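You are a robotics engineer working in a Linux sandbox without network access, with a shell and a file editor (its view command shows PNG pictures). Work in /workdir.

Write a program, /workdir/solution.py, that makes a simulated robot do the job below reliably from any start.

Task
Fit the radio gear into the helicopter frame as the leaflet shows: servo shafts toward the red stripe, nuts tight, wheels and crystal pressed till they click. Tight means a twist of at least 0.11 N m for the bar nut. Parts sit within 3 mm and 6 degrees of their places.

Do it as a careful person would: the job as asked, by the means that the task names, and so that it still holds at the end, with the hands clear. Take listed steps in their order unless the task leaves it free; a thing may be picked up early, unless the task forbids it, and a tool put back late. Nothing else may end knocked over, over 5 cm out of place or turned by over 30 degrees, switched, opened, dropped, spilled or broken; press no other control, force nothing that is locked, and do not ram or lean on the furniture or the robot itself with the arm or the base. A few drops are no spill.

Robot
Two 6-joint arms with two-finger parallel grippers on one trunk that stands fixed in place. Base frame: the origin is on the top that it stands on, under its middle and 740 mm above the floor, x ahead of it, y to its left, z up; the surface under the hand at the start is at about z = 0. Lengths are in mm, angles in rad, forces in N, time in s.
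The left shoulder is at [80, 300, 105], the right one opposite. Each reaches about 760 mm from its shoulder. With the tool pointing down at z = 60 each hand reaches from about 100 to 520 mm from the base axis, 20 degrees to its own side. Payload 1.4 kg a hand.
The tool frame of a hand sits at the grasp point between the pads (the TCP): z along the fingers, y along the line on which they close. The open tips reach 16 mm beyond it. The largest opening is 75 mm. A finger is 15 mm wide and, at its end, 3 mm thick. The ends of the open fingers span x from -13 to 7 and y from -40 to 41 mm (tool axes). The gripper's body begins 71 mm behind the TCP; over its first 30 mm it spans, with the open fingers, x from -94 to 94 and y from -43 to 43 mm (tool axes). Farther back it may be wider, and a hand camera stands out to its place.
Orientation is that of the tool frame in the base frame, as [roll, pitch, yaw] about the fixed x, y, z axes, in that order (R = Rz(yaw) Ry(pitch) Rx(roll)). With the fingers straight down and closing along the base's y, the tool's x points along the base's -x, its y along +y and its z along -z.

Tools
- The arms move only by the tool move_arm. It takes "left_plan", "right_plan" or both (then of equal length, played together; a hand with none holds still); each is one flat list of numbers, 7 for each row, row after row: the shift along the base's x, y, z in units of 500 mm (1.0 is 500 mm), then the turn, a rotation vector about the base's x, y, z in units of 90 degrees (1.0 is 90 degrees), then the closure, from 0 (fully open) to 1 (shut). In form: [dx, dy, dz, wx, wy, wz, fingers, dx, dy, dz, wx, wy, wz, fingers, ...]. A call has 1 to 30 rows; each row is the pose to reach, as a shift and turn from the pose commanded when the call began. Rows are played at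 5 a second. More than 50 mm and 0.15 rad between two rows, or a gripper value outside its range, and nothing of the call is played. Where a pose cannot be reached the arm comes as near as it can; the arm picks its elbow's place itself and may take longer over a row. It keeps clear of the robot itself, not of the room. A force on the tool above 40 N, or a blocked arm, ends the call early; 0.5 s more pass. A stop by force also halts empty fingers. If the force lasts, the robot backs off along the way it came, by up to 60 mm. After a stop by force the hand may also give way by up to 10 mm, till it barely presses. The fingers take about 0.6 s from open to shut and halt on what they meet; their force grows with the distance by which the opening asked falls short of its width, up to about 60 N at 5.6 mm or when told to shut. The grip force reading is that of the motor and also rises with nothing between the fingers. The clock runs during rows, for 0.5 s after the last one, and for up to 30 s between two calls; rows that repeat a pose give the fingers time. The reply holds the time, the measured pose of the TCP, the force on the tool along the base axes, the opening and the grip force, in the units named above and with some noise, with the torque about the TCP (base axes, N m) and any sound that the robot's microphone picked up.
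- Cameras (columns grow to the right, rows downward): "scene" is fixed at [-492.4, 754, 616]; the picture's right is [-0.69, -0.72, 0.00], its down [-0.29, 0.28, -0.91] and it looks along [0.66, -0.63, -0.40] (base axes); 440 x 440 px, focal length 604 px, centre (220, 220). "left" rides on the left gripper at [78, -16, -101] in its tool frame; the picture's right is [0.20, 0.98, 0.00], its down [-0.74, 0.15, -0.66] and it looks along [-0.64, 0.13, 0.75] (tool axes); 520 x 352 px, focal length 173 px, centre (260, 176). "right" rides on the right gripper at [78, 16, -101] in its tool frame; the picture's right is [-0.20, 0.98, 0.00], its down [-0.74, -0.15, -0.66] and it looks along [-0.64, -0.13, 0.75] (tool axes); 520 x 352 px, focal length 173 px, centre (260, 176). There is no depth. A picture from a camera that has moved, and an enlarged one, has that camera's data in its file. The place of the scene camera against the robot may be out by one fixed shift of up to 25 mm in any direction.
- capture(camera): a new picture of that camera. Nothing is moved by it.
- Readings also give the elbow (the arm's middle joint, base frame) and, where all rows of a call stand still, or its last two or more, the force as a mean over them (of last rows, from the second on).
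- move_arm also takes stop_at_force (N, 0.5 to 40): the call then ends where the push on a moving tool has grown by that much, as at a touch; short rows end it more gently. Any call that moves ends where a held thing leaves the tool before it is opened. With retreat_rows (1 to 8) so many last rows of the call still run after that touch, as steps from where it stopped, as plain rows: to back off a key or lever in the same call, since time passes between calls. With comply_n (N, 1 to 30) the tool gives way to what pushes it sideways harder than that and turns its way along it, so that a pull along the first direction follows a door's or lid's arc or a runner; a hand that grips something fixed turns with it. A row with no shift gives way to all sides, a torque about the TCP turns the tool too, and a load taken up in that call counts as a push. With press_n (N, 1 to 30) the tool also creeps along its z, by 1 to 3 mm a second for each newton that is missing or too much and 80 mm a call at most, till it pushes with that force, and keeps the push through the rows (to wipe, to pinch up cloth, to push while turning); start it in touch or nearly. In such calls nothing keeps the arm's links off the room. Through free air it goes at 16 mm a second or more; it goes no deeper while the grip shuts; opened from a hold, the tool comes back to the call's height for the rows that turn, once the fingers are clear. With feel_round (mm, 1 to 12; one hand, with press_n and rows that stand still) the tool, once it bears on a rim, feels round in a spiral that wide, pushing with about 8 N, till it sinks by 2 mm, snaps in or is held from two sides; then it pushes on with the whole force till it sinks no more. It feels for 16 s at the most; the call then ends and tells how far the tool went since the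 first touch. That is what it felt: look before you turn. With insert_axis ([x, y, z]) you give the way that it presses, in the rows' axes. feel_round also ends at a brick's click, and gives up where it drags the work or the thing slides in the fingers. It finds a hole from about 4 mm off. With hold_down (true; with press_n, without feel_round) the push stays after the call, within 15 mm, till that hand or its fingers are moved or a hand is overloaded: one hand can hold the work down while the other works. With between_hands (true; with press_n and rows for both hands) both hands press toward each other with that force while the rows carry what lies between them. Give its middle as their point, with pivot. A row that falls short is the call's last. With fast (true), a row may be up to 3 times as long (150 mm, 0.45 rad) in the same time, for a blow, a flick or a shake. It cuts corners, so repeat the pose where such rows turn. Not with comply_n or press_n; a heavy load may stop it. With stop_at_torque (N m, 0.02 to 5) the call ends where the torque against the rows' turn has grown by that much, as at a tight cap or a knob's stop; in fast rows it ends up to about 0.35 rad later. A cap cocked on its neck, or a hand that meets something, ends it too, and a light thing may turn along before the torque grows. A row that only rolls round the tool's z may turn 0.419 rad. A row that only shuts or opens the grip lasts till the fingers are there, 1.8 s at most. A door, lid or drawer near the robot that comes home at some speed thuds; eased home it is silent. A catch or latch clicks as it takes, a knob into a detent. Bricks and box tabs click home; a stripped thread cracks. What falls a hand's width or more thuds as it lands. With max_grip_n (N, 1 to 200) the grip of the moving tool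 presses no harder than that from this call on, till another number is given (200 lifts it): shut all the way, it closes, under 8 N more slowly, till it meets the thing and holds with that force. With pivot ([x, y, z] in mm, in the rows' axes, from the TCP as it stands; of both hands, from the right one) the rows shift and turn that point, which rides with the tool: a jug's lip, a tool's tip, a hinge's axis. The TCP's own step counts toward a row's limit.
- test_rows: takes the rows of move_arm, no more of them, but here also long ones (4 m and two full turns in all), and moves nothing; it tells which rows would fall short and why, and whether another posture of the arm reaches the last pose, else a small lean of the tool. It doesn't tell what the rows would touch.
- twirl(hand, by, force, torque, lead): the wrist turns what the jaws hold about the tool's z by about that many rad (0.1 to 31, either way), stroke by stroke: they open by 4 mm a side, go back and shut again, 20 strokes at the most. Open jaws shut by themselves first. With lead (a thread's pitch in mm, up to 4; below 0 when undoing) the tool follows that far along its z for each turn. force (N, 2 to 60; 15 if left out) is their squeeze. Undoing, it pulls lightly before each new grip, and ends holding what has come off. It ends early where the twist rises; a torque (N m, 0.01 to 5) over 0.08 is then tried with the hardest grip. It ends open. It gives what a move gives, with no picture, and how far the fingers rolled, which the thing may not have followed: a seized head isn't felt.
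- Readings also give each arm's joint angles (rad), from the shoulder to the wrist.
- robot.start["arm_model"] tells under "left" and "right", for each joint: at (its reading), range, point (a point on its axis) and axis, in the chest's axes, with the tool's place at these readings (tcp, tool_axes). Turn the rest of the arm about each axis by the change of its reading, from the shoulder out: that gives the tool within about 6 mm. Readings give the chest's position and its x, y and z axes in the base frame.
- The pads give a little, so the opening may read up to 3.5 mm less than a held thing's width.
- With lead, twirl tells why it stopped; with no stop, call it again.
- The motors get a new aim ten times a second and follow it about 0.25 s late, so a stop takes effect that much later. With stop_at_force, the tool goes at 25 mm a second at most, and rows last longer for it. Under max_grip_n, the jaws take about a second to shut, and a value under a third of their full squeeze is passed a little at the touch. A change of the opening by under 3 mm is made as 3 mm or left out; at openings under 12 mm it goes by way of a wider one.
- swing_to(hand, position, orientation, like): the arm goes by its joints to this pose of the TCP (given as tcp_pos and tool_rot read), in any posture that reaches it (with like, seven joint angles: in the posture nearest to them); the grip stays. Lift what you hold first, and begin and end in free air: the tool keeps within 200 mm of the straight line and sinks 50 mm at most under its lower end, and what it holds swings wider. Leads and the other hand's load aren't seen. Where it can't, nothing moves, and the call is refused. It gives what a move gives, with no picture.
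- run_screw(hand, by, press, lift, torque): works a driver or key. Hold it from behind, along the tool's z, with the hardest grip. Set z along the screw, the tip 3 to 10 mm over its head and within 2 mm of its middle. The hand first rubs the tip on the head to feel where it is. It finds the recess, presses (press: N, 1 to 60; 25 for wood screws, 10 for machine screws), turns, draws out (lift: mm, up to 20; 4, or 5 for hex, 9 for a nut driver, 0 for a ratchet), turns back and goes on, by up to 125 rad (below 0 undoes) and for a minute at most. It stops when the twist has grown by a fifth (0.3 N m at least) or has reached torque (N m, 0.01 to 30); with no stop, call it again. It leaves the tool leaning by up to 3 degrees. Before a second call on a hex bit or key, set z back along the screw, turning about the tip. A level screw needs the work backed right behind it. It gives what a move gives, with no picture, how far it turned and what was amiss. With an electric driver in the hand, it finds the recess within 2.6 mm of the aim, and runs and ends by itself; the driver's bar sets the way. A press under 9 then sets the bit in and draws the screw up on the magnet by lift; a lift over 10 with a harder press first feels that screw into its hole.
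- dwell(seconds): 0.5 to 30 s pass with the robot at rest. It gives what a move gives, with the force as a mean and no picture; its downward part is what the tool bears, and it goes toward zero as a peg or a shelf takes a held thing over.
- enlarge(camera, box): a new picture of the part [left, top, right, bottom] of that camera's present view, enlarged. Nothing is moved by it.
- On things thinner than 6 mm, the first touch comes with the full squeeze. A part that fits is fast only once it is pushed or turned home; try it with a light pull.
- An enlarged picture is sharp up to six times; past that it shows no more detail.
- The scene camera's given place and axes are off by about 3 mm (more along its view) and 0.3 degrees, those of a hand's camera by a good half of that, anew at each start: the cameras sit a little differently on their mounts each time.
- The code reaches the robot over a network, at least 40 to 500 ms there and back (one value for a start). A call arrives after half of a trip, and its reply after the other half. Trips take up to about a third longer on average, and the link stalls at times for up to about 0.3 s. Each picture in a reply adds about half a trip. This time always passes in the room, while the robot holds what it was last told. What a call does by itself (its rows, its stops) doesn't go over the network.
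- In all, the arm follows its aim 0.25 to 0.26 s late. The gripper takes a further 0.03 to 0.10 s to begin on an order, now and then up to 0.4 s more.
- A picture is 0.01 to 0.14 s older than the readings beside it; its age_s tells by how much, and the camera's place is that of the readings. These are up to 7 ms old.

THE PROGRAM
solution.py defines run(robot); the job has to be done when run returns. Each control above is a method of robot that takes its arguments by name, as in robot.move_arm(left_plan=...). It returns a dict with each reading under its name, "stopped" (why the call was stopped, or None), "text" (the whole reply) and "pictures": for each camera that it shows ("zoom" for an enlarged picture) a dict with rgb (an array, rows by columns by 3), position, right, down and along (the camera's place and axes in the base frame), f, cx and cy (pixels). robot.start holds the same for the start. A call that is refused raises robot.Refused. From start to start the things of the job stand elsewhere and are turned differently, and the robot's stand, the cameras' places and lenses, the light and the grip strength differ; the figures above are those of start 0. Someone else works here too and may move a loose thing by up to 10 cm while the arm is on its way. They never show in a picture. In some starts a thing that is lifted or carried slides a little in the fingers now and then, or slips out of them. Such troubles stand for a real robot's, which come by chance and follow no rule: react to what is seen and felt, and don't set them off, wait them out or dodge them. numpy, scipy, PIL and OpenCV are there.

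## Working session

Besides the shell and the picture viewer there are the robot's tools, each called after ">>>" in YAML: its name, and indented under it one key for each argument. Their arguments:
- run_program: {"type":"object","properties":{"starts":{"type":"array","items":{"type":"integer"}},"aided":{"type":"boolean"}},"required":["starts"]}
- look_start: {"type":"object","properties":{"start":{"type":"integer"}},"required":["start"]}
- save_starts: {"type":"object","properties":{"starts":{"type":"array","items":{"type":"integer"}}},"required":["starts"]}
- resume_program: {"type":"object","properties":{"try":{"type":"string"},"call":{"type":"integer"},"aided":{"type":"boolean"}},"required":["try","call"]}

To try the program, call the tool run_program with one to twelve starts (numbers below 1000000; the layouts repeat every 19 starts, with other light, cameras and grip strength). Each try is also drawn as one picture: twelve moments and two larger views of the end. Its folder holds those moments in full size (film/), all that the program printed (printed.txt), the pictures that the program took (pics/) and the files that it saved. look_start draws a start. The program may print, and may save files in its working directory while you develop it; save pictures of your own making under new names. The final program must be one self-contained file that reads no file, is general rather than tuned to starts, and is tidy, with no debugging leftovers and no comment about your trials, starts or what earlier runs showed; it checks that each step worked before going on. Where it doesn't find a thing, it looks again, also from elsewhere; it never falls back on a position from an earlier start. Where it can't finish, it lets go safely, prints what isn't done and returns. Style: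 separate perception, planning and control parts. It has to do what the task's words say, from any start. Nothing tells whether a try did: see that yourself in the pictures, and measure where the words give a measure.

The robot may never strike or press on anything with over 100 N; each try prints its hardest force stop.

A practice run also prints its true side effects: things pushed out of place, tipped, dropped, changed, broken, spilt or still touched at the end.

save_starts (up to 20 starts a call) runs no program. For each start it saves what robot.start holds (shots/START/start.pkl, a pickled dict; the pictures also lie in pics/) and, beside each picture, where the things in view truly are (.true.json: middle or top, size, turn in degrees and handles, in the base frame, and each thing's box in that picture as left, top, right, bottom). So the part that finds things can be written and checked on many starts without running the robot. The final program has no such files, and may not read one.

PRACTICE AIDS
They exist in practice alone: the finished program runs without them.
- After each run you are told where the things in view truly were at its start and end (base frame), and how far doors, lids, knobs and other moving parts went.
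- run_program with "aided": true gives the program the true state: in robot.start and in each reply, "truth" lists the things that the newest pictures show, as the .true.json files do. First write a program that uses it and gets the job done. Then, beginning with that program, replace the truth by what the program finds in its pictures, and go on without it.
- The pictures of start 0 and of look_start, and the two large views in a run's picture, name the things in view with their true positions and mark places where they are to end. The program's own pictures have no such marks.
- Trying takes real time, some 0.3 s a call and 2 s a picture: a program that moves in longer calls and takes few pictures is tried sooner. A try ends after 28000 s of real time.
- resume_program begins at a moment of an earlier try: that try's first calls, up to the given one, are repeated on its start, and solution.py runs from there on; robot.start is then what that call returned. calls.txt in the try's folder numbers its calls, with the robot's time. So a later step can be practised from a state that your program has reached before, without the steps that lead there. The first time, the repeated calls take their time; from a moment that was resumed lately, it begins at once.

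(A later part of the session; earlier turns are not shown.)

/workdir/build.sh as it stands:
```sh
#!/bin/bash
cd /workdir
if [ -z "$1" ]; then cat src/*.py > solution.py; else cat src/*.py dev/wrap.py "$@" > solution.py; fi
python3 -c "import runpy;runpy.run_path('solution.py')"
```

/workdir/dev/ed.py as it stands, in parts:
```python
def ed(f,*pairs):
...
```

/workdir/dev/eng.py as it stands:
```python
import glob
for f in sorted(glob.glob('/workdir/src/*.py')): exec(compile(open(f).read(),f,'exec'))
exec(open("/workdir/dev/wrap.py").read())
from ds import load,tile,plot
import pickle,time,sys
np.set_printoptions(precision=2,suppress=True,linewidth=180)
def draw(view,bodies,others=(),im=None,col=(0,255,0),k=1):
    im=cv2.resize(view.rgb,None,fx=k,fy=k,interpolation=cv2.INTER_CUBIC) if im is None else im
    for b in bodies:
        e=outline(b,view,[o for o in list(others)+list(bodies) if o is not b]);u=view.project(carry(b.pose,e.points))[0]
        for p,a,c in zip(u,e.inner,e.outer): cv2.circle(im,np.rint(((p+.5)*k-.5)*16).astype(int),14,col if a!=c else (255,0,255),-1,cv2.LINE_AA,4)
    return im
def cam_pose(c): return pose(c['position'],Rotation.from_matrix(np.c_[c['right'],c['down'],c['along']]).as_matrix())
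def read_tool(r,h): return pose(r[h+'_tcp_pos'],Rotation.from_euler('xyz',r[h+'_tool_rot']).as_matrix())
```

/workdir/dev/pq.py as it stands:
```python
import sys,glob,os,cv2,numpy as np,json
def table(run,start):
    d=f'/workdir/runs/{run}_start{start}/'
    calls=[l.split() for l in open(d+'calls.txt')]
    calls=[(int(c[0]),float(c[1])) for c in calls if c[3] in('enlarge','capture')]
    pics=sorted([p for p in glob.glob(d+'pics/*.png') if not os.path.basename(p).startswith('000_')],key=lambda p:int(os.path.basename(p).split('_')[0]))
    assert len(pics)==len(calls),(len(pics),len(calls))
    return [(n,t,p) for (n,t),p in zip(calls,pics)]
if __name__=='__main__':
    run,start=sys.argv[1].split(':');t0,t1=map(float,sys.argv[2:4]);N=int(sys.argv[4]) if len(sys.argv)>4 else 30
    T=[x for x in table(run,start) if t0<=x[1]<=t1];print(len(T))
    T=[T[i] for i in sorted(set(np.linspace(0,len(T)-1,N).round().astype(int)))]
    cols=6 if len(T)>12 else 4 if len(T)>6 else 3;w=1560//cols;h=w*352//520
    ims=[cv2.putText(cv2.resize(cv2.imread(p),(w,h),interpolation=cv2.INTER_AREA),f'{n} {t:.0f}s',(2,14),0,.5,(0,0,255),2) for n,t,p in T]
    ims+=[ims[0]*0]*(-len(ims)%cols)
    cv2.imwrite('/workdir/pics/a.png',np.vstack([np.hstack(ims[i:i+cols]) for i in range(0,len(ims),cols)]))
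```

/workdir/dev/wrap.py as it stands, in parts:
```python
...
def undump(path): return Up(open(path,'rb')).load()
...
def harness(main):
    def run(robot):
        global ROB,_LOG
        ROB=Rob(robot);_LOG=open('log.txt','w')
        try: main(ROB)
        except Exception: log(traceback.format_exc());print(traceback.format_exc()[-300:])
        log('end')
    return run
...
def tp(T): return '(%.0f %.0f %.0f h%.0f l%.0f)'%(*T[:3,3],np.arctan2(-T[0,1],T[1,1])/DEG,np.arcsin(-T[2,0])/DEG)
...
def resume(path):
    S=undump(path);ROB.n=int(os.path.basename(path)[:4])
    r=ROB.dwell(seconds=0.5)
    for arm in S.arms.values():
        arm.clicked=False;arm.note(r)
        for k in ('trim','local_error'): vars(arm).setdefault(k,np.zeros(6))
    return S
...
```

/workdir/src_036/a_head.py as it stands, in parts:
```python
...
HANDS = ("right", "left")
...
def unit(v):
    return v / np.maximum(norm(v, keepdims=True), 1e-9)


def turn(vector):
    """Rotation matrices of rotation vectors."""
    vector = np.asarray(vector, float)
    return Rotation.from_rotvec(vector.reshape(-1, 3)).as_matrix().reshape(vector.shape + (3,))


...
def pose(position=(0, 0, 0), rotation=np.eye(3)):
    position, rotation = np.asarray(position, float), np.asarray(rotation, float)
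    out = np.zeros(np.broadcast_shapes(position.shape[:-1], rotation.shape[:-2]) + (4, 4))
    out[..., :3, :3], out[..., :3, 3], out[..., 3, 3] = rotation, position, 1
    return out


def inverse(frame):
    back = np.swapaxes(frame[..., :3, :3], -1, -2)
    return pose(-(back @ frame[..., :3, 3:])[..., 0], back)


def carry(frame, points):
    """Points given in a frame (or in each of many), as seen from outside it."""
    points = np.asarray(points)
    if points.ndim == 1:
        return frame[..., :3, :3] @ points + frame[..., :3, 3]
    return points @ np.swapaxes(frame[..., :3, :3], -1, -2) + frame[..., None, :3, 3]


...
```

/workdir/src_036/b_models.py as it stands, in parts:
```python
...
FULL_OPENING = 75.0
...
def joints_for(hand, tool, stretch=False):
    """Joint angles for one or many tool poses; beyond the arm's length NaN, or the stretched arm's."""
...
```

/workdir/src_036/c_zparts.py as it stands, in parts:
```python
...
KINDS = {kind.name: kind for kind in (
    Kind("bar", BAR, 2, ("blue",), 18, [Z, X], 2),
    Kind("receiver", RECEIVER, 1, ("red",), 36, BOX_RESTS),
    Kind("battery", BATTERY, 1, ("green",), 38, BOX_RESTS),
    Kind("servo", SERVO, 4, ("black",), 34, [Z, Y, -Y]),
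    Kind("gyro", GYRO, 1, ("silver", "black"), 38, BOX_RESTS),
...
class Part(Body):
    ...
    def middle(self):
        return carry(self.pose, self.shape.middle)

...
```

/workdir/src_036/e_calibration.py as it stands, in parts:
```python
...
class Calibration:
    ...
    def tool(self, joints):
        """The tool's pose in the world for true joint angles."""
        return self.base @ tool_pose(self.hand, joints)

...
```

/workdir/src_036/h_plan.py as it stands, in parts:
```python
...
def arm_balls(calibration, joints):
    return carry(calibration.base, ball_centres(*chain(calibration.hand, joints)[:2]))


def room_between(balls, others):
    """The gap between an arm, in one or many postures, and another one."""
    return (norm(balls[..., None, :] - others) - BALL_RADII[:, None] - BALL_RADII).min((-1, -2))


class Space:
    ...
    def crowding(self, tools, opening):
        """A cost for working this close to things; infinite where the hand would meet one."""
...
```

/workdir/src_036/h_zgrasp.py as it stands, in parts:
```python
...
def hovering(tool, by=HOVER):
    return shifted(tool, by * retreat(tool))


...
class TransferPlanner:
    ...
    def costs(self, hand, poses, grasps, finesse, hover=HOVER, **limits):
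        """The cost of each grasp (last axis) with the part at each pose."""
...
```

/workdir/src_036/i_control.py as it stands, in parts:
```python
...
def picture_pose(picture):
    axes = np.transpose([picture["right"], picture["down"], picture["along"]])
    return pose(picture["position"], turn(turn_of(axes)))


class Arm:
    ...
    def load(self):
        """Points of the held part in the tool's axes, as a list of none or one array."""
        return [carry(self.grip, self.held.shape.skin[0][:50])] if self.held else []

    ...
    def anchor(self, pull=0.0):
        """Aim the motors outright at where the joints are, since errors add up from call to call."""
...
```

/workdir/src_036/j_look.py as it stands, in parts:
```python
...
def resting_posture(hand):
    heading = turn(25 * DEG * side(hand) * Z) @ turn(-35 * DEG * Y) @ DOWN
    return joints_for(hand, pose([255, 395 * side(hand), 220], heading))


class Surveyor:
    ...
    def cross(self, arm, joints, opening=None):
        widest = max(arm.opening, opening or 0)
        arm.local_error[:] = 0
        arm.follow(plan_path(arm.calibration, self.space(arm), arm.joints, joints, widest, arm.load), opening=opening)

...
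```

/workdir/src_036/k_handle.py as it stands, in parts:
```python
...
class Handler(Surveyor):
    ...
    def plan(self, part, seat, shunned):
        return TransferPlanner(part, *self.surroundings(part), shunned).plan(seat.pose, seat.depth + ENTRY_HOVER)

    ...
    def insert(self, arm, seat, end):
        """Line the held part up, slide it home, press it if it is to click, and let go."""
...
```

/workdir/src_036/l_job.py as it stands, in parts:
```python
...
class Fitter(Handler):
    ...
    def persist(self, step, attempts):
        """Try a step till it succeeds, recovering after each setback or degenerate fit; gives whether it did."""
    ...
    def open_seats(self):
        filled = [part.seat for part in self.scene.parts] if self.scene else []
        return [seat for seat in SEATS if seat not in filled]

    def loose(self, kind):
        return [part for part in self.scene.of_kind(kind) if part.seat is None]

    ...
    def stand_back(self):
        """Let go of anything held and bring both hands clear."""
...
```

```bash
cd /workdir && ./st 036 | cut -c1-420; n=$(grep -m1 "plan bar" runs/036_start270/log.txt | cut -d' ' -f1 | tr -d '['); ./lg2 036:270 $n 769 | grep -v creep | cut -c1-165 | head -120
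```

```text
270 L4 1240s cpu107  [servo, gyro] SER set_down SER seek set_down SER seek SER <371 slip> lose seek seek seek seek seek seek seek seek <766 a bar could not be fitted>
274 L8 2720s cpu176  [servo] SER SER SER seek set_down SER lose <395 is gone> seek BAR set_down BAR NUT NUT WHE WHE WHE WHE REC GYR BAT set_down set_down set_down <1315 slip> lose seek set_down CRY
277 L11 2350s cpu154  [servo] SER SER SER seek set_down SER BAR BAR NUT NUT WHE WHE WHE WHE REC GYR set_down BAT set_down set_down set_down CRY
279 L13 2295s cpu249  [] SER <150 slip> lose seek <163 is not where it was> set_down SER SER <271 is not where it was> set_down set_down SER BAR BAR lose <437 is gone> seek NUT NUT WHE WHE WHE WHE REC GYR BAT set_down CRY
280 L14 2895s cpu176  <105 the arm fell short> [gyro] set_down SER SER SER set_down SER BAR BAR NUT NUT WHE WHE WHE WHE REC seek GYR BAT seek set_down CRY
283 L17 2360s cpu272  [] SER set_down SER <199 is not where it was> set_down SER set_down set_down SER BAR set_down BAR NUT NUT WHE WHE WHE WHE REC <1057 is not where it was> <1064 is not where it was> GYR BAT set_down set_down CRY
284 L18 2626s cpu215  [] SER SER SER set_down SER BAR set_down set_down BAR NUT NUT WHE WHE WHE WHE REC GYR BAT set_down set_down set_down CRY
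287 L2 3091s cpu226  [servo] SER SER set_down set_down SER seek set_down SER BAR set_down BAR NUT NUT WHE WHE WHE WHE REC GYR BAT <1269 the hand did not get there> set_down set_down CRY
288 L3 2570s cpu163  [] SER set_down SER <210 slip> lose seek set_down SER set_down SER BAR BAR NUT NUT WHE WHE WHE <1084 is not where it was> WHE REC GYR <1220 slip> lose BAT set_down set_down CRY
292 L7 2275s cpu184  [] set_down SER SER SER set_down SER BAR set_down BAR NUT NUT WHE WHE WHE <1083 the hand did not get there> <1098 the hand did not get there> <1107 is not where it was> WHE REC GYR <1228 slip> lose seek BAT set_down set_down CRY
295 L10 3086s cpu259  <21 stopped in row 8 (right hand): t> [] SER SER SER set_down SER BAR BAR <401 the hand did not get there> lose seek <451 is not where it was> NUT <690 the hand did not get there> <705 the hand did not get there> set_down NUT WHE WHE WHE <1088 is not where it was> WHE REC <1256 does not go in> set_down GYR BAT set_down seek lose seek seek set_down set_down CRY
300 L15 2599s cpu150  [servo] SER SER set_down SER seek set_down SER BAR BAR NUT lose <686 is gone> seek NUT WHE WHE WHE WHE REC GYR BAT set_down CRY
358 track servo 1 (-0.9 -120.2 26.0 y-0.2 t1.2) 0.93 104 moved 0.35
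358 plan bar ('right', False, (4.39), [0.0, 0.0, 8.0], 16, '(-269 42 31 h13 l5)', '(-270 19 19 h60 l5)', '(-270.0 20.0 0.0 y150.0 t0.0)')
358 plan bar ('left', True, (1.8), [0.0, 0.0, 8.0], 16, '(-108 32 29 h-94 l35)', '(28 -54 72 h-90 l35)', '(27.5 -60.0 54.5 y0.0 t0.0)')
362 locate bar 1 (-110.9 25.2 20.0 y-4.5 t0.0) sup 0.85 agr 0.98 sh 1.00 m 1.24 True
370 track bar 1 (-111.7 26.9 42.5 y-4.4 t0.9) 0.78 122 moved 2.41
370 grip bar w 15.2 [ 0. -0.2 -1.3 0.2 -0.7 -0.2]
371 > move_arm stopped in row 9 (left hand): the held thing left the tool; the commanded pose is now the measured one
371 SETBACK stopped in row 9 (left hand): the held thing left the tool; the commanded pose is now the measured one ['cross', 'follow', 'play', 'note']
371 * recover
373 * unload
374 * lose
376 * inspect
378 track bar 1 (18.7 -52.0 60.2 y-11.7 t33.7) 0.95 204 moved 57.04
378 * seek
381 locate bar 1 (21.8 -48.8 71.4 y169.1 t35.5) sup 0.93 agr 0.97 sh 1.00 m 1.49 True
382 plan bar None
382 * study
384 locate bar 1 (22.1 -48.8 71.2 y169.6 t34.7) sup 0.95 agr 0.96 sh 1.00 m 1.69 True
388 locate bar 2 (21.9 -49.1 71.0 y169.5 t34.9) sup 0.95 agr 0.97 sh 1.00 m 1.65 True
390 plan bar None
390 plan bar None
390 * study
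392 locate bar 1 (-266.2 42.3 19.9 y-77.5 t0.0) sup 0.89 agr 0.91 sh 1.00 m 1.73 True
396 locate bar 2 (-266.7 41.9 19.7 y-76.4 t0.0) sup 0.82 agr 0.92 sh 1.00 m 1.56 True
398 plan bar None
398 * seek
435 plan bar None
435 * study
437 locate bar 1 (22.5 -49.0 70.7 y169.6 t34.7) sup 0.94 agr 0.95 sh 1.00 m 1.55 True
441 locate bar 2 (22.2 -49.2 70.5 y169.5 t34.4) sup 0.87 agr 0.96 sh 1.00 m 1.51 True
443 plan bar None
443 plan bar None
443 * study
445 locate bar 1 (-266.1 42.0 19.7 y-75.7 t0.0) sup 0.84 agr 0.92 sh 1.00 m 1.46 True
449 locate bar 2 (-266.6 41.7 19.4 y-76.4 t0.0) sup 0.76 agr 0.93 sh 1.00 m 1.38 True
451 plan bar None
451 * seek
487 plan bar None
487 * study
489 locate bar 1 (22.9 -48.1 70.0 y169.5 t34.9) sup 0.96 agr 0.96 sh 1.00 m 1.11 True
493 locate bar 2 (22.5 -48.9 70.3 y169.2 t35.2) sup 0.96 agr 0.96 sh 1.00 m 1.52 True
495 plan bar None
495 plan bar None
495 * study
497 locate bar 1 (-267.2 42.2 19.3 y-76.8 t0.1) sup 0.68 agr 0.94 sh 1.00 m 1.31 True
501 locate bar 2 (-268.1 42.2 19.0 y-77.0 t0.1) sup 0.76 agr 0.93 sh 1.00 m 1.44 True
503 plan bar None
503 * seek
539 plan bar None
539 * study
541 locate bar 1 (22.5 -48.5 69.8 y169.5 t35.1) sup 0.96 agr 0.94 sh 0.89 m 1.45 True
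545 locate bar 2 (22.0 -48.8 70.2 y169.4 t34.6) sup 0.87 agr 0.95 sh 0.99 m 1.42 True
547 plan bar None
547 plan bar None
547 * study
549 locate bar 1 (-267.3 41.9 19.0 y-75.0 t0.1) sup 0.70 agr 0.90 sh 1.00 m 1.48 True
553 locate bar 2 (-267.0 42.1 18.9 y-76.6 t0.2) sup 0.81 agr 0.92 sh 1.00 m 1.62 True
555 plan bar None
555 * seek
592 plan bar None
592 * study
594 locate bar 1 (23.0 -48.2 70.2 y169.9 t34.0) sup 0.92 agr 0.94 sh 1.00 m 1.39 True
598 locate bar 2 (22.2 -48.7 70.6 y169.8 t33.9) sup 0.90 agr 0.95 sh 1.00 m 1.53 True
600 plan bar None
600 plan bar None
600 * study
602 locate bar 1 (-267.2 41.7 18.8 y-75.0 t0.2) sup 0.76 agr 0.92 sh 1.00 m 1.44 True
606 locate bar 2 (-266.9 42.1 18.7 y-76.8 t0.2) sup 0.80 agr 0.92 sh 1.00 m 1.57 True
608 plan bar None
608 * seek
644 plan bar None
644 * study
646 locate bar 1 (21.6 -49.4 70.3 y169.7 t34.1) sup 0.95 agr 0.96 sh 1.00 m 1.79 True
650 locate bar 2 (22.3 -48.6 70.7 y169.5 t34.7) sup 0.94 agr 0.96 sh 1.00 m 1.62 True
652 plan bar None
652 plan bar None
652 * study
654 locate bar 1 (-266.6 41.2 18.6 y-74.4 t0.2) sup 0.69 agr 0.87 sh 1.00 m 1.43 True
658 locate bar 2 (-266.6 41.7 18.3 y-76.6 t0.4) sup 0.82 agr 0.90 sh 1.00 m 1.56 True
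660 plan bar None
660 * seek
698 plan bar None
698 * study
700 locate bar 1 (22.8 -49.0 70.5 y169.4 t35.0) sup 0.94 agr 0.96 sh 1.00 m 1.68 True
704 locate bar 2 (22.4 -49.5 70.5 y169.2 t35.2) sup 0.91 agr 0.96 sh 1.00 m 1.65 True
706 plan bar None
706 plan bar None
706 * study
708 locate bar 1 (-267.4 41.7 18.2 y-76.6 t0.4) sup 0.63 agr 0.92 sh 1.00 m 1.33 True
712 locate bar 2 (-267.2 41.7 18.2 y-76.9 t0.4) sup 0.71 agr 0.93 sh 1.00 m 1.42 True
714 plan bar None
714 * seek
750 plan bar None
750 * study
752 locate bar 1 (22.4 -50.0 69.6 y169.2 t34.6) sup 0.95 agr 0.96 sh 0.94 m 1.47 True
756 locate bar 2 (22.0 -49.8 69.6 y169.3 t34.2) sup 0.90 agr 0.96 sh 1.00 m 1.52 True
758 plan bar None
758 plan bar None
758 * study
760 locate bar 1 (-265.6 42.8 18.0 y-74.1 t0.4) sup 0.82 agr 0.87 sh 1.00 m 1.66 True
764 locate bar 2 (-266.0 42.3 17.9 y-76.2 t0.5) sup 0.87 agr 0.91 sh 1.00 m 1.71 True
766 SETBACK a bar could not be fitted ['<module>', 'run', 'run', 'work']
766 * recover
769 end
```

```bash
cd /workdir && python3 dev/pv.py 036:270:378 036:270:384 036:270:388 036:270:752 036:270:756 036:270:392; sed -n 1,58p src/c_zparts.py; sed -n 98,160p src/c_zparts.py; grep -n -A3 "^BAR =" src/c_shapes.py
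```

```text
@dataclass(eq=False)
class Kind:
    """A kind of part: its shape, its telling patch of colour, and which of its directions can point up."""
    name: str
    shape: Shape
    count: int
    colours: tuple
    patch: float
    rests: list
    symmetry: int = 1
    clicks: bool = False

    @property
    def twins(self):
        """The turns of the part that make no difference."""
        return pose(rotation=turn(np.arange(self.symmetry)[:, None] * 2 * np.pi / self.symmetry * Z))

    def nearest(self, frame, like):
        """Of the poses that are as good as this one, the one that is turned most like another."""
        if self.symmetry > 2:
            return pose(frame[:3, 3], swing(like[:3, 2], frame[:3, 2] + 1e-6 * like[:3, 0]) @ like[:3, :3])
        poses = frame @ self.twins
        return poses[norm(step_between(poses, like)[:, 3:]).argmin()]

    def lies_flat(self, frame, cosine=0.999):
        """Whether a pose is one in which the part rests on level ground."""
        return ((frame @ self.twins)[:, 2, :3] @ np.transpose(self.rests)).max() > cosine

    def levelled(self, frame):
        """The pose into which the part falls from this one, tipping about its lowest point."""
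        ups = np.swapaxes((frame @ self.twins)[:, :3, :3] @ np.transpose(self.rests), 1, 2).reshape(-1, 3)
        lowest = min(carry(frame, self.shape.corners), key=lambda corner: corner[2])
        return pose(lowest, swing(ups[ups[:, 2].argmax()], Z)) @ pose(-lowest) @ frame

    def difference(self, a, b):
        """How far (mm) the part's surface moves between two poses."""
        middle = pose(self.shape.middle)
        step = step_between(self.nearest(a, b) @ middle, b @ middle)
        return norm(step[:3]) + norm(step[3:]) * self.shape.radius


BOX_RESTS = [Z, Y, -Y, X, -X, -Z]
KINDS = {kind.name: kind for kind in (
    Kind("bar", BAR, 2, ("blue",), 18, [Z, X], 2),
    Kind("receiver", RECEIVER, 1, ("red",), 36, BOX_RESTS),
    Kind("battery", BATTERY, 1, ("green",), 38, BOX_RESTS),
    Kind("servo", SERVO, 4, ("black",), 34, [Z, Y, -Y]),
    Kind("gyro", GYRO, 1, ("silver", "black"), 38, BOX_RESTS),
    Kind("wheel", WHEEL, 4, ("white",), 20, [Z, -Z, unit(X + 1.55 * Z), X], 24, clicks=True),
    Kind("nut", NUT, 2, ("brass",), 18, [Z, X], 24),
    Kind("crystal", CRYSTAL, 1, ("orange",), 11, [unit(X + 0.04 * Z), Z, Y, -Z], 2, clicks=True))}


def tolerance(across, up, tilt, yaw):
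    return np.array([across, across, up, tilt * DEG, tilt * DEG, yaw * DEG])


@dataclass(eq=False)

    @property
    def middle(self):
        return carry(self.pose, self.shape.middle)

    @property
    def leaning(self):
        return not self.kind.lies_flat(self.pose, 0.997)


class Relief:
    """The height of things over the table, on a grid of one millimetre."""
    CORNER, SIZE = np.array([-560, -760]), (860, 1400)

    def __init__(self, bodies, over=None):
        self.heights = np.zeros(self.SIZE, np.float32) if over is None else over.heights.copy()
        for body in bodies:
            for solid in body.shape.solids:
                if not solid.printed:
                    self.add(solid, body.pose)

    def add(self, solid, frame):
        corners = carry(frame, solid.corners)
        if corners[:, 2].max() <= 0:
            return
        (x0, x1), (y0, y1) = [(index.min(), index.max() + 1) for index in self.cells(corners)]
        planes = solid.planes @ inverse(frame)
        grid = np.stack(np.mgrid[x0:x1, y0:y1], -1) + self.CORNER
        slope = np.where(np.abs(planes[:, 2]) < 1e-4, 1e-4, planes[:, 2])
        level = -(grid @ planes[:, :2].T + planes[:, 3]) / slope
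        top, bottom = level[..., slope > 0].min(-1), level[..., slope < 0].max(-1)
        patch = self.heights[x0:x1, y0:y1]
        np.maximum(patch, np.where(top >= bottom, top, 0), out=patch)

    def cells(self, points):
        return tuple(np.clip((points[..., k] + (0.5 - self.CORNER[k])).astype(np.intp), 0, self.SIZE[k] - 1)
                     for k in (0, 1))

    def under(self, points):
        return self.heights[self.cells(points)]

    def settle(self, shape, poses):
        """The poses, raised or lowered till the shape just touches."""
        points = carry(poses, shape.skin[0])
        return shifted(poses, (self.under(points) - points[..., 2]).max(-1)[..., None] * Z)

    def wobble(self, shape, poses):
        """How far (mm) each pose is from resting: afloat, sunk in, or beyond its support."""
        points = carry(poses, shape.skin[0])
        gaps = points[..., 2] - self.under(points)
        lowest = gaps.min(-1)
        outward = (points - points.mean(-2, keepdims=True)) @ COMPASS.T
        support = (outward - 2 * (gaps - lowest[..., None])[..., None]).max(-2).min(-1)
        return np.maximum(np.abs(lowest) - 3, 0) + np.maximum(-support - 1, 0)


70:BAR = Shape([block(12, 152, (0, 7), "blue", 0.5), drum(0, 0, 16, (0, 16), "blue", 0.5),
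71-             dot(0, 0, 6.4, 16, "black")])
72-NUT = Shape([drum(0, 0, 17.7, (0, 11.2), "brass", 0.7), dot(0, 0, 6.8, 11.2, "black")], 1.2)
73-WHEEL = Shape([drum(0, 0, 23, (4, 9), "white", 0.3), drum(0, 0, 11, (0, 4), "white"), dot(0, 0, 4.6, 9, "silver")]
```

View /workdir/pics/a.png

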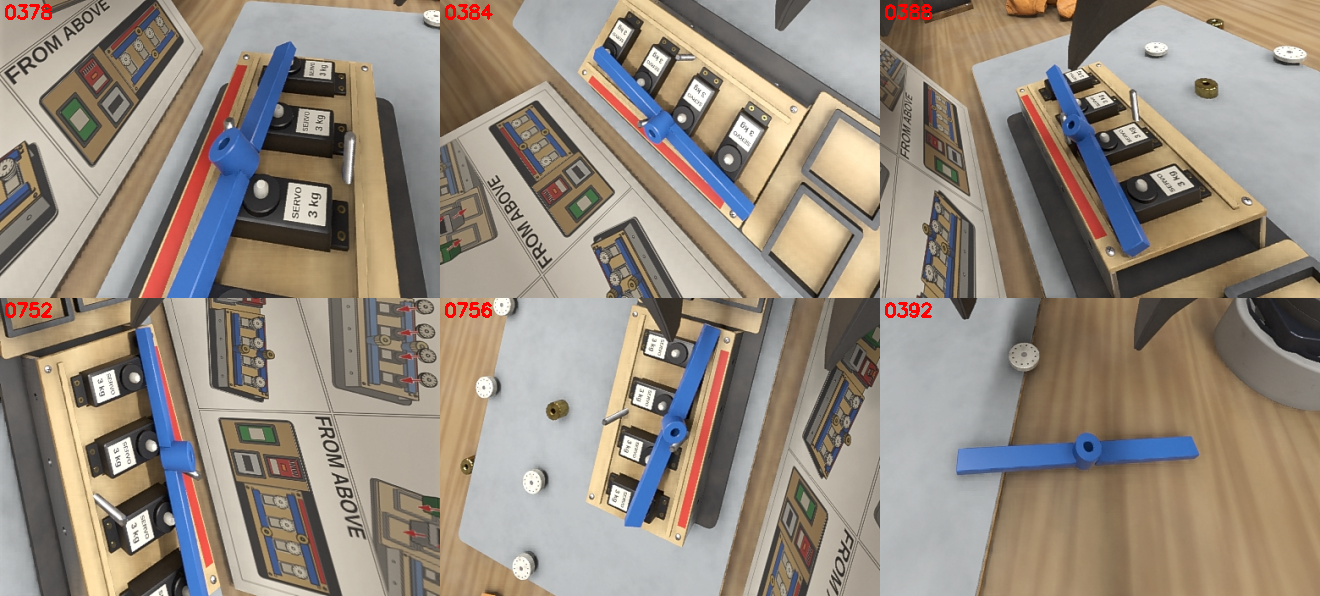

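```bash
cd /workdir && python3 - <<'E'
import sys;sys.path.insert(0,'dev')
from ed import ed
ed('h_zgrasp',('''@dataclass
class Transfer:
    """One carry: the hand, its grasp, the part's pose before and after, and whether that is its seat."""
''','''def rolled(frames, grasps, share):
    """For each pose and grasp: the part as fingers roll it that close more nearly level, by this share, than it lies."""
    closing = np.array([grasp.tool[:3, 1] for grasp in grasps]) @ np.swapaxes(frames[..., :3, :3], -1, -2)
    contact = carry(frames, np.array([grasp.contact for grasp in grasps]))
    roll = share * np.arcsin(np.clip(closing[..., 2:], -0.7, 0.7)) * unit(np.cross(Z, closing) + 1e-9)
    return pose(contact, turn(roll)) @ pose(-contact) @ frames[..., None, :, :]


@dataclass
class Transfer:
    """One carry: the hand, its grasp, the part's pose before and after, and whether that is its seat."""
'''),('''    final: bool
    cost: float
''','''    final: bool
    cost: float
    roll: float

    def tool_at(self, frame):
        """Where the tool takes the part at this pose."""
        return rolled(frame, [self.grasp], self.roll)[0] @ self.grasp.tool
'''),('''            pick = {hand: self.costs(hand, starts[:, None], grasps, 0.2) + own + self.dislike(hand, starts, grasps)
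                    for hand in HANDS}
        else:
            pick = {hand: np.where((grasps == grip) & (hand == holder), 0, np.inf)[None] for hand in HANDS}
''','''            roll, pick = self.picks(starts, grasps, own)
        else:
            roll, pick = 0, {hand: np.where((grasps == grip) & (hand == holder), 0, np.inf)[None] for hand in HANDS}
'''),('final, total.min())','final, total.min(), roll)'),
('''    def dislike(self, hand, starts, grasps):
        """A cost for grasps like those that have failed."""
        tools = starts[:, None] @ np.array''','''    def picks(self, starts, grasps, own):
        """The least roll with which the part can be taken, and then each hand's cost for each pose and grasp."""
        for roll in (0, 0.5, 1):
            poses = rolled(starts, grasps, roll)
            pick = {hand: self.costs(hand, poses, grasps, 0.2) + own + self.dislike(hand, poses, grasps) for hand in HANDS}
            if np.isfinite(list(pick.values())).any():
                break
        return roll, pick

    def dislike(self, hand, poses, grasps):
        """A cost for grasps like those that have failed."""
        tools = poses @ np.array'''))
ed('k_handle',('self.arms[transfer.hand], transfer.start @ transfer.grasp.tool','self.arms[transfer.hand], transfer.tool_at(transfer.start)'),
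('''        part.pose = transfer.start
''','''        part.pose, tool = transfer.start, transfer.tool_at(transfer.start)
'''),('space.crowding(part.pose @ grasp.tool, o)','space.crowding(tool, o)'),('hovering(part.pose @ grasp.tool)','hovering(tool)'),
('        tool = part.pose @ grasp.tool\n','        tool = transfer.tool_at(part.pose)\n'))
ed('l_job',('transfer.start @ transfer.grasp.tool','transfer.tool_at(transfer.start)'))
E
grep -n "grasp.tool" src/k_handle.py src/l_job.py; cd dev; cat > y5.py <<'E'
exec(open('eng.py').read())
S=undump(sorted(glob.glob('../runs/036_start270/d/*state*'))[-1])
p=min(S.loose(KINDS['bar']),key=lambda p:abs(p.middle[0]+110))
for n in (381,388,441,756):
    p.pose=undump(glob.glob(f'../runs/036_start270/d/{n:04d}_loc_bar*')[0])[-1].pose
    t=time.time();sh=[]
    for _ in range(2):
        r=S.plan(p,S.open_seats()[0],sh)
        print(n,r and (r.hand,r.final,r.roll,round(float(r.cost),1),r.grasp.width,r.grasp.contact.tolist(),tp(r.tool_at(r.start)),'slant %.2f'%r.tool_at(r.start)[2,1]),'%.0fs'%(time.time()-t))
        if r: sh.append((r.hand,r.tool_at(r.start),3.))
E
timeout 550 python3 y5.py | grep -v "^plan"
```

```text
src/k_handle.py:49:            if part.kind.difference(arm.grip, inverse(transfer.grasp.tool)) > 4:
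381 ('right', True, 0.5, 6.5, 16, [0.0, 0.0, 11.0], '(25 -56 82 h79 l36)', 'slant 0.30') 1s
381 ('right', False, 0.5, 9.4, 12, [0.0, 38.0, 5.0], '(18 -93 84 h79 l41)', 'slant 0.30') 1s
388 ('right', True, 0.5, 6.2, 16, [0.0, 0.0, 11.0], '(25 -56 82 h80 l37)', 'slant 0.30') 1s
388 ('right', True, 0.5, 9.2, 16, [0.0, 0.0, 11.0], '(25 -56 82 h80 l37)', 'slant 0.30') 1s
441 ('right', True, 0.5, 5.2, 16, [0.0, 0.0, 11.0], '(25 -56 81 h80 l37)', 'slant 0.29') 0s
441 ('right', True, 0.5, 8.2, 16, [0.0, 0.0, 11.0], '(25 -56 81 h80 l37)', 'slant 0.29') 1s
756 ('right', True, 0.5, 6.0, 16, [0.0, 0.0, 11.0], '(25 -57 80 h79 l37)', 'slant 0.29') 0s
756 ('right', True, 0.5, 9.0, 16, [0.0, 0.0, 11.0], '(25 -57 80 h79 l37)', 'slant 0.29') 1s
```

```bash
cd /workdir && cat > dev/m9.py <<'E'
def main(robot):
    import glob
    S=resume(sorted(glob.glob('/workdir/runs/036_start270/d/*state*'))[-1])
    for arm in S.arms.values():
        arm.aim=arm.read.copy();arm.local_error[:]=0;arm.asked_opening=FULL_OPENING;arm.anchor()
    p=min(S.loose(KINDS['bar']),key=lambda p:abs(p.middle[0]+110))
    p.pose=undump(glob.glob('/workdir/runs/036_start270/d/0381_loc_bar*')[0])[-1].pose
    for _ in range(2): print(S.persist(partial(S.install,S.open_seats()[0],[]),8))
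    S.stand_back()
run=harness(main)
E
cat dev/m8.py | head -12; ./build.sh dev/m9.py; ./lg2 036:295 10 30 | cut -c1-200; ./lg2 036:280 104 106 | cut -c1-300; sed -n 14,25p runs/036_start295/calls.txt | tr '\n' ';'; cd dev; cat > y1.py <<'E'
exec(open('eng.py').read())
import json
from pq import table
for run,st,a,b in (('036','295',14,27),('034','257',22,32)):
    S=undump(sorted(glob.glob(f'../runs/{run}_start{st}/d/*state*'))[0]);c=S.arms['right'].calibration;l=S.arms['left'].calibration
    for n,t,p in table(run,st):
        if a<n<b:
            T=picture_pose(json.load(open(p[:-3]+'json')))@inverse(c.nominal_mount);q=joints_for('right',T,stretch=True)
            print(st,n,T[:3,3].round(),T[:3,2],q,'to left',room_between(arm_balls(c,q),arm_balls(l,resting_posture('left'))).round())
E
python3 y1.py
```

```text
def main(robot):
    S=Fitter(robot)
    for arm in S.arms.values():
        arm.calibration.base = pose(-400 * X)
        raised = nudged(arm.tool, np.array([-50, 0, 80, 0, -25 * DEG, 0]))
        arm.follow(np.linspace(arm.joints, arm.calibration.joints(raised), 5))
    for arm in S.arms.values():
        S.cross(arm, resting_posture(arm.hand));arm.anchor()
    rng=np.random.default_rng(int(robot.start['left_tcp_pos'][0]*10+robot.start['left_tcp_pos'][2]*1000));out=[];t0=time.time()
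    while len(out)<400 and time.time()-t0<300:
        hand=HANDS[len(out)%2];arm=S.arms[hand]
        p=rng.uniform([0,-330,15],[280,480,150])*[1,side(hand),1]
12 find_frame (10.0 258.2 -18.0 y1.9 t3.7) 0.72 730
13 find_frame (9.7 260.8 -20.3 y2.0 t4.4) 0.83 728
13 add_frame right (9.7 260.8 -20.3 y2.0 t4.4) 0.83 728 res [-0.25 -0.65 0.46 -0.08 0.08 -0.06]
15 find_frame (16.9 -10.8 -11.1 y0.1 t4.7) 0.82 788
15 add_frame right (16.9 -10.8 -11.1 y0.1 t4.7) 0.82 788 res [ 0.01 0.02 -0.12 0.05 -0.16 0.08]
19 add_frame right (4.5 2.4 2.3 y-0.1 t0.2) 0.88 695 res [-0.5 -0.16 -0.28 0.21 -0.36 0.01]
21 > move_arm stopped in row 8 (right hand): the arm was blocked; the commanded pose is now the measured one
21 SETBACK stopped in row 8 (right hand): the arm was blocked; the commanded pose is now the measured one ['cross', 'follow', 'play', 'note']
23 add_frame right (-0.9 -1.4 -1.6 y-0.1 t0.3) 0.84 447 res [-0.07 0.36 0.68 0.17 -0.12 0.06]
26 add_frame right (-0.2 -2.0 -0.2 y0.0 t0.1) 0.88 635 res [ 0.15 1.11 0.12 -0.04 -0.05 -0.05]
30 find_frame (3.7 -1.1 1.2 y-5.8 t1.4) 0.83 861
104 locate servo 1 (31.9 -200.2 33.9 y-0.3 t0.0) sup 0.91 agr 0.73 sh 1.00 m 1.07 True
105 > move_arm left hand out of reach, approached as far as the arm can: row 8 (row 8: the arm would meet the robot's body; short by 23.0 mm and 0.087 rad) | the left forearm leant on something, up to 6 N
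105 SETBACK the arm fell short ['travel', 'cross', 'follow', 'play']
106 > swing_to the left forearm leant on something, up to 5 N
14 26.2 s move_arm;15 26.4 s enlarge;16 26.8 s enlarge;17 33.8 s move_arm;18 34.9 s move_arm;19 35.1 s enlarge;20 35.4 s enlarge;21 38.4 s move_arm;22 39.2 s swing_to;23 39.4 s enlarge;24 39.7 s enlarge;25 42.0 s move_arm;295 15 [368. 191. 175.] [ 0.75  0.39 -0.54] [ 1.24  0.61  1.31  0.38  0.62 -1.7 ] to left 63.0
295 16 [368. 191. 175.] [ 0.75  0.39 -0.54] [ 1.24  0.61  1.31  0.38  0.62 -1.7 ] to left 63.0
295 19 [401. 198. 139.] [ 0.3   0.44 -0.85] [ 0.89  1.04  0.34  1.2  -0.05  1.5 ] to left 82.0
295 20 [401. 198. 139.] [ 0.3   0.44 -0.85] [ 0.89  1.05  0.34  1.2  -0.05  1.5 ] to left 82.0
295 23 [407. 111. 104.] [ 0.45  0.55 -0.7 ] [ 0.76  0.4   1.77  0.19 -0.09  1.86] to left 170.0
295 24 [407. 111. 104.] [ 0.45  0.55 -0.7 ] [ 0.76  0.4   1.77  0.19 -0.09  1.86] to left 170.0
295 26 [414. 162. 150.] [ 0.38  0.52 -0.76] [ 0.82  0.59  1.22  0.63 -0.08  1.81] to left 108.0
257 23 [393. 149. 174.] [ 0.24  0.34 -0.91] [ 1.01  0.79  0.64  1.29  0.03 -1.98] to left 104.0
257 26 [416. 147. 140.] [ 0.    0.47 -0.88] [ 0.73  1.04  0.36  1.39 -0.36  1.83] to left 127.0
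257 27 [416. 147. 140.] [ 0.    0.47 -0.88] [ 0.73  1.04  0.36  1.39 -0.36  1.83] to left 127.0
257 30 [457. 128. 182.] [ 0.3   0.62 -0.73] [ 0.67  0.71  0.91  0.82 -0.31  1.42] to left 169.0
257 31 [457. 128. 182.] [ 0.3   0.62 -0.73] [ 0.67  0.71  0.91  0.82 -0.31  1.42] to left 169.0
```

>>> resume_program:
  try: "036_start270"
  call: 390

```text
start 270: the program ran to its end; ended at 969 s after 151 calls; force stops 0; side effects: none; picture: runs/037_start270/film.png
truly, at the start (base frame, mm): servo middle [457.0, -110.0, 34.0], turned 89.0 degrees; servo middle [466.0, -162.0, 34.0], turned 138.0 degrees; servo middle [370.0, -132.0, 34.0], turned -90.0 degrees; servo middle [370.0, -192.0, 34.0], turned -90.0 degrees; clamp bar middle [320.0, 95.0, 20.0], turned -94.0 degrees; clamp bar middle [164.0, 111.0, 15.0], turned 14.0 degrees; flight battery middle [221.0, 332.0, 27.0], turned 52.0 degrees; silver gyro middle [460.0, 278.0, 29.0], turned -90.0 degrees; red receiver middle [337.0, 253.0, 23.0], turned 85.0 degrees; bar nut middle [307.0, -34.0, 18.0], turned -93.0 degrees; bar nut middle [200.0, -139.0, 6.0], turned -165.0 degrees; servo wheel middle [300.0, -112.0, 17.0], turned -90.0 degrees; servo wheel middle [311.0, -199.0, 17.0], turned -155.0 degrees; servo wheel middle [213.0, 52.0, 17.0], turned 89.0 degrees; servo wheel middle [214.0, -39.0, 17.0], turned 16.0 degrees; receiver crystal middle [345.0, 215.0, 15.0], turned -90.0 degrees
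truly, at the end (base frame, mm): servo middle [429.0, 29.0, 48.0], turned -90.0 degrees; servo middle [429.0, -12.0, 48.0], turned -90.0 degrees; servo middle [430.0, 68.0, 48.0], turned -90.0 degrees; servo middle [429.0, -52.0, 48.0], turned -90.0 degrees; clamp bar middle [457.0, 7.0, 63.0], turned -90.0 degrees; clamp bar middle [402.0, 8.0, 63.0], turned 90.0 degrees; flight battery middle [221.0, 332.0, 27.0], turned 52.0 degrees; silver gyro middle [460.0, 278.0, 29.0], turned -90.0 degrees; red receiver middle [337.0, 253.0, 23.0], turned 85.0 degrees; bar nut middle [307.0, -34.0, 18.0], turned -93.0 degrees; bar nut middle [200.0, -139.0, 6.0], turned -165.0 degrees; servo wheel middle [300.0, -112.0, 17.0], turned -90.0 degrees; servo wheel middle [311.0, -199.0, 17.0], turned -155.0 degrees; servo wheel middle [213.0, 52.0, 17.0], turned 89.0 degrees; servo wheel middle [214.0, -39.0, 17.0], turned 16.0 degrees; receiver crystal middle [345.0, 215.0, 15.0], turned -90.0 degrees
True
True
```

```bash
cd /workdir && sed -n 1,40p dev/wrap.py | cut -c1-220 | grep -n -i "text\|lines" ; cat runs/03[2346]*/log.txt | grep "  > " | sed 's/^\[[^]]*\] *> [a-z_]* //; s/ | /\n/g' | sed 's/[0-9.]\+/N/g' | cut -c1-110 | sort | uniq -c | sort -rn | head -30; grep "leant\|struck\|bump\|rubb" runs/03[2346]*/log.txt | cut -c6-17,26- | sed 's/left hand out.*|//; s/right hand out.*|//' | cut -c1-150 | head -50
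```

```text
15:            extra=[l for l in r.get('text','').split('\n') if l and not l.startswith(('stops so far','time_s','left_','right_','chest','left joints','right joints'))] if 'time_s' in r else []
    265 head pan, tilt: [N, N]
    182 heard: snap
     12 stopped in row N (left hand): the held thing left the tool; the commanded pose is now the measured one
      8 stopped in row N (right hand): the held thing left the tool; the commanded pose is now the measured one
      3 the left forearm leant on something, up to N N
      3 left hand out of reach, approached as far as the arm can: row N (row N: the arm would meet the robot's body; s
      2 stopped in row N (right hand): the arm was blocked; the commanded pose is now the measured one
      1 right hand out of reach, approached as far as the arm can: row N (row N: the arm would meet the robot's body; 
      1 right hand out of reach, approached as far as the arm can: row N (row N: joint N at its end (N is at the shoul
      1 left hand out of reach, approached as far as the arm can: row N (row N: the arm can't take that pose from this
      1 left hand out of reach, approached as far as the arm can: row N (row N: joint N at its end (N is at the should
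034_start254:[280 480s c68]   > move_arm the left forearm leant on something, up to 5 N
036_start280:[105 175s c43]   > move_arm  the left forearm leant on something, up to 6 N
036_start280:[106 176s c43]   > swing_to the left forearm leant on something, up to 5 N
```

```bash
cd /workdir; ls; ls src; wc -l src/*.py; cat build.sh; grep -n "def follow" -A45 src/i_control.py
```

```text
build.sh
dev
lay.py
lg
lg2
mem.log
mont.py
pics
runs
shots
solution.py
solution_035.py
src
src_028
src_032
src_033
src_034
src_035
src_036
st
start0
a_head.py
b_models.py
c_shapes.py
c_zparts.py
d_fit.py
e_calibration.py
f_find.py
g_scene.py
h_plan.py
h_zgrasp.py
i_control.py
j_look.py
k_handle.py
l_job.py
   110 src/a_head.py
   242 src/b_models.py
    84 src/c_shapes.py
   153 src/c_zparts.py
   268 src/d_fit.py
   117 src/e_calibration.py
   358 src/f_find.py
    47 src/g_scene.py
   176 src/h_plan.py
   273 src/h_zgrasp.py
   284 src/i_control.py
   248 src/j_look.py
   271 src/k_handle.py
   267 src/l_job.py
  2898 total
#!/bin/bash
cd /workdir
if [ -z "$1" ]; then cat src/*.py > solution.py; else cat src/*.py dev/wrap.py "$@" > solution.py; fi
python3 -c "import runpy;runpy.run_path('solution.py')"
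149:    def follow(self, path, pace=40.0, opening=None, **options):
150-        """Run along a path of postures by up to pace mm a row, easing in and out."""
151-        tools = tool_pose(self.hand, path)
152-        steps = step_between(tools[:-1], tools[1:])
153-        length = np.r_[0, np.cumsum(np.maximum(norm(steps[:, :3]) / pace, norm(steps[:, 3:]) / 0.12) + 1e-6)]
154-        count = int(np.ceil(length[-1] + 2.5))
155-        speed = np.minimum(np.minimum(np.arange(1, count + 1) / 3, np.arange(count, 0, -1) / 4), 1)
156-        marks = np.cumsum(speed) / speed.sum() * length[-1]
157-        postures = np.transpose([np.interp(marks, length, column) for column in path.T])
158-        ways, aims = np.zeros(6), []
159-        for before, posture in zip([path[0], *postures], postures):
160-            ways = np.clip(ways + (posture - before) / 0.008, -1, 1)
161-            aims.append(self.aim_for(posture, ways))
162-        self.play([*aims, aims[-1]], opening, **options)
163-
164-    def miss(self, goal, point):
165-        """The step from the tool to a goal, taken at a point that rides with the tool."""
166-        return step_between(self.tool @ pose(point), goal @ pose(point))
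167-
168-    def posture_for(self, tool):
169-        joints = self.calibration.joints(tool)
170-        if not (np.minimum(joints - JOINT_LOW, JOINT_HIGH - joints) > -0.02).all():
171-            raise Setback("the place is out of reach")
172-        return joints
173-
174-    def glide(self, target, pace=10.0):
175-        """Bring the joints exactly to a nearby posture.
176-
177-        A stuck joint cannot make a small step, so it backs off first and takes a run-up.
178-        The joints that have far to go set off when those have landed, and the shoulder comes down last.
179-        """
180-        start = self.joints
181-        rows = []
182-        if target[1] - start[1] < RUN_UP and self.tool[2, 3] - self.calibration.tool(target)[2, 3] < 12:
183-            start[1] = target[1] - 1.5 * RUN_UP
184-            rows.append(self.aim_for(start, -SHOULDER_JOINT))
185-        far = np.abs(target - start) > 0.8 * RUN_UP
186-        ways = np.where(far, np.sign(target - start), LANDING_WAYS)
187-        end = self.aim_for(target, ways) + ways * self.trim
188-        waiting = self.aim_for(start, -SHOULDER_JOINT * len(rows))
189-        back = np.where(far, waiting, self.aim_for(target - ways * RUN_UP, -ways))
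190-        ready = np.where(far, self.aim_for(start, ways), end)
191-        step = step_between(*tool_pose(self.hand, [start, target]))
192-        count = int(max(norm(step[:3]) / pace, norm(step[3:]) / 0.07)) + 4
193-        self.play([*rows, back, *np.linspace(back, ready, 8), *np.linspace(ready, end, count)[1:], end], comply_n=30)
194-        self.trim += 0.3 * np.clip(ways * (target - self.joints), -0.006, 0.006) - 0.05 * self.trim
```

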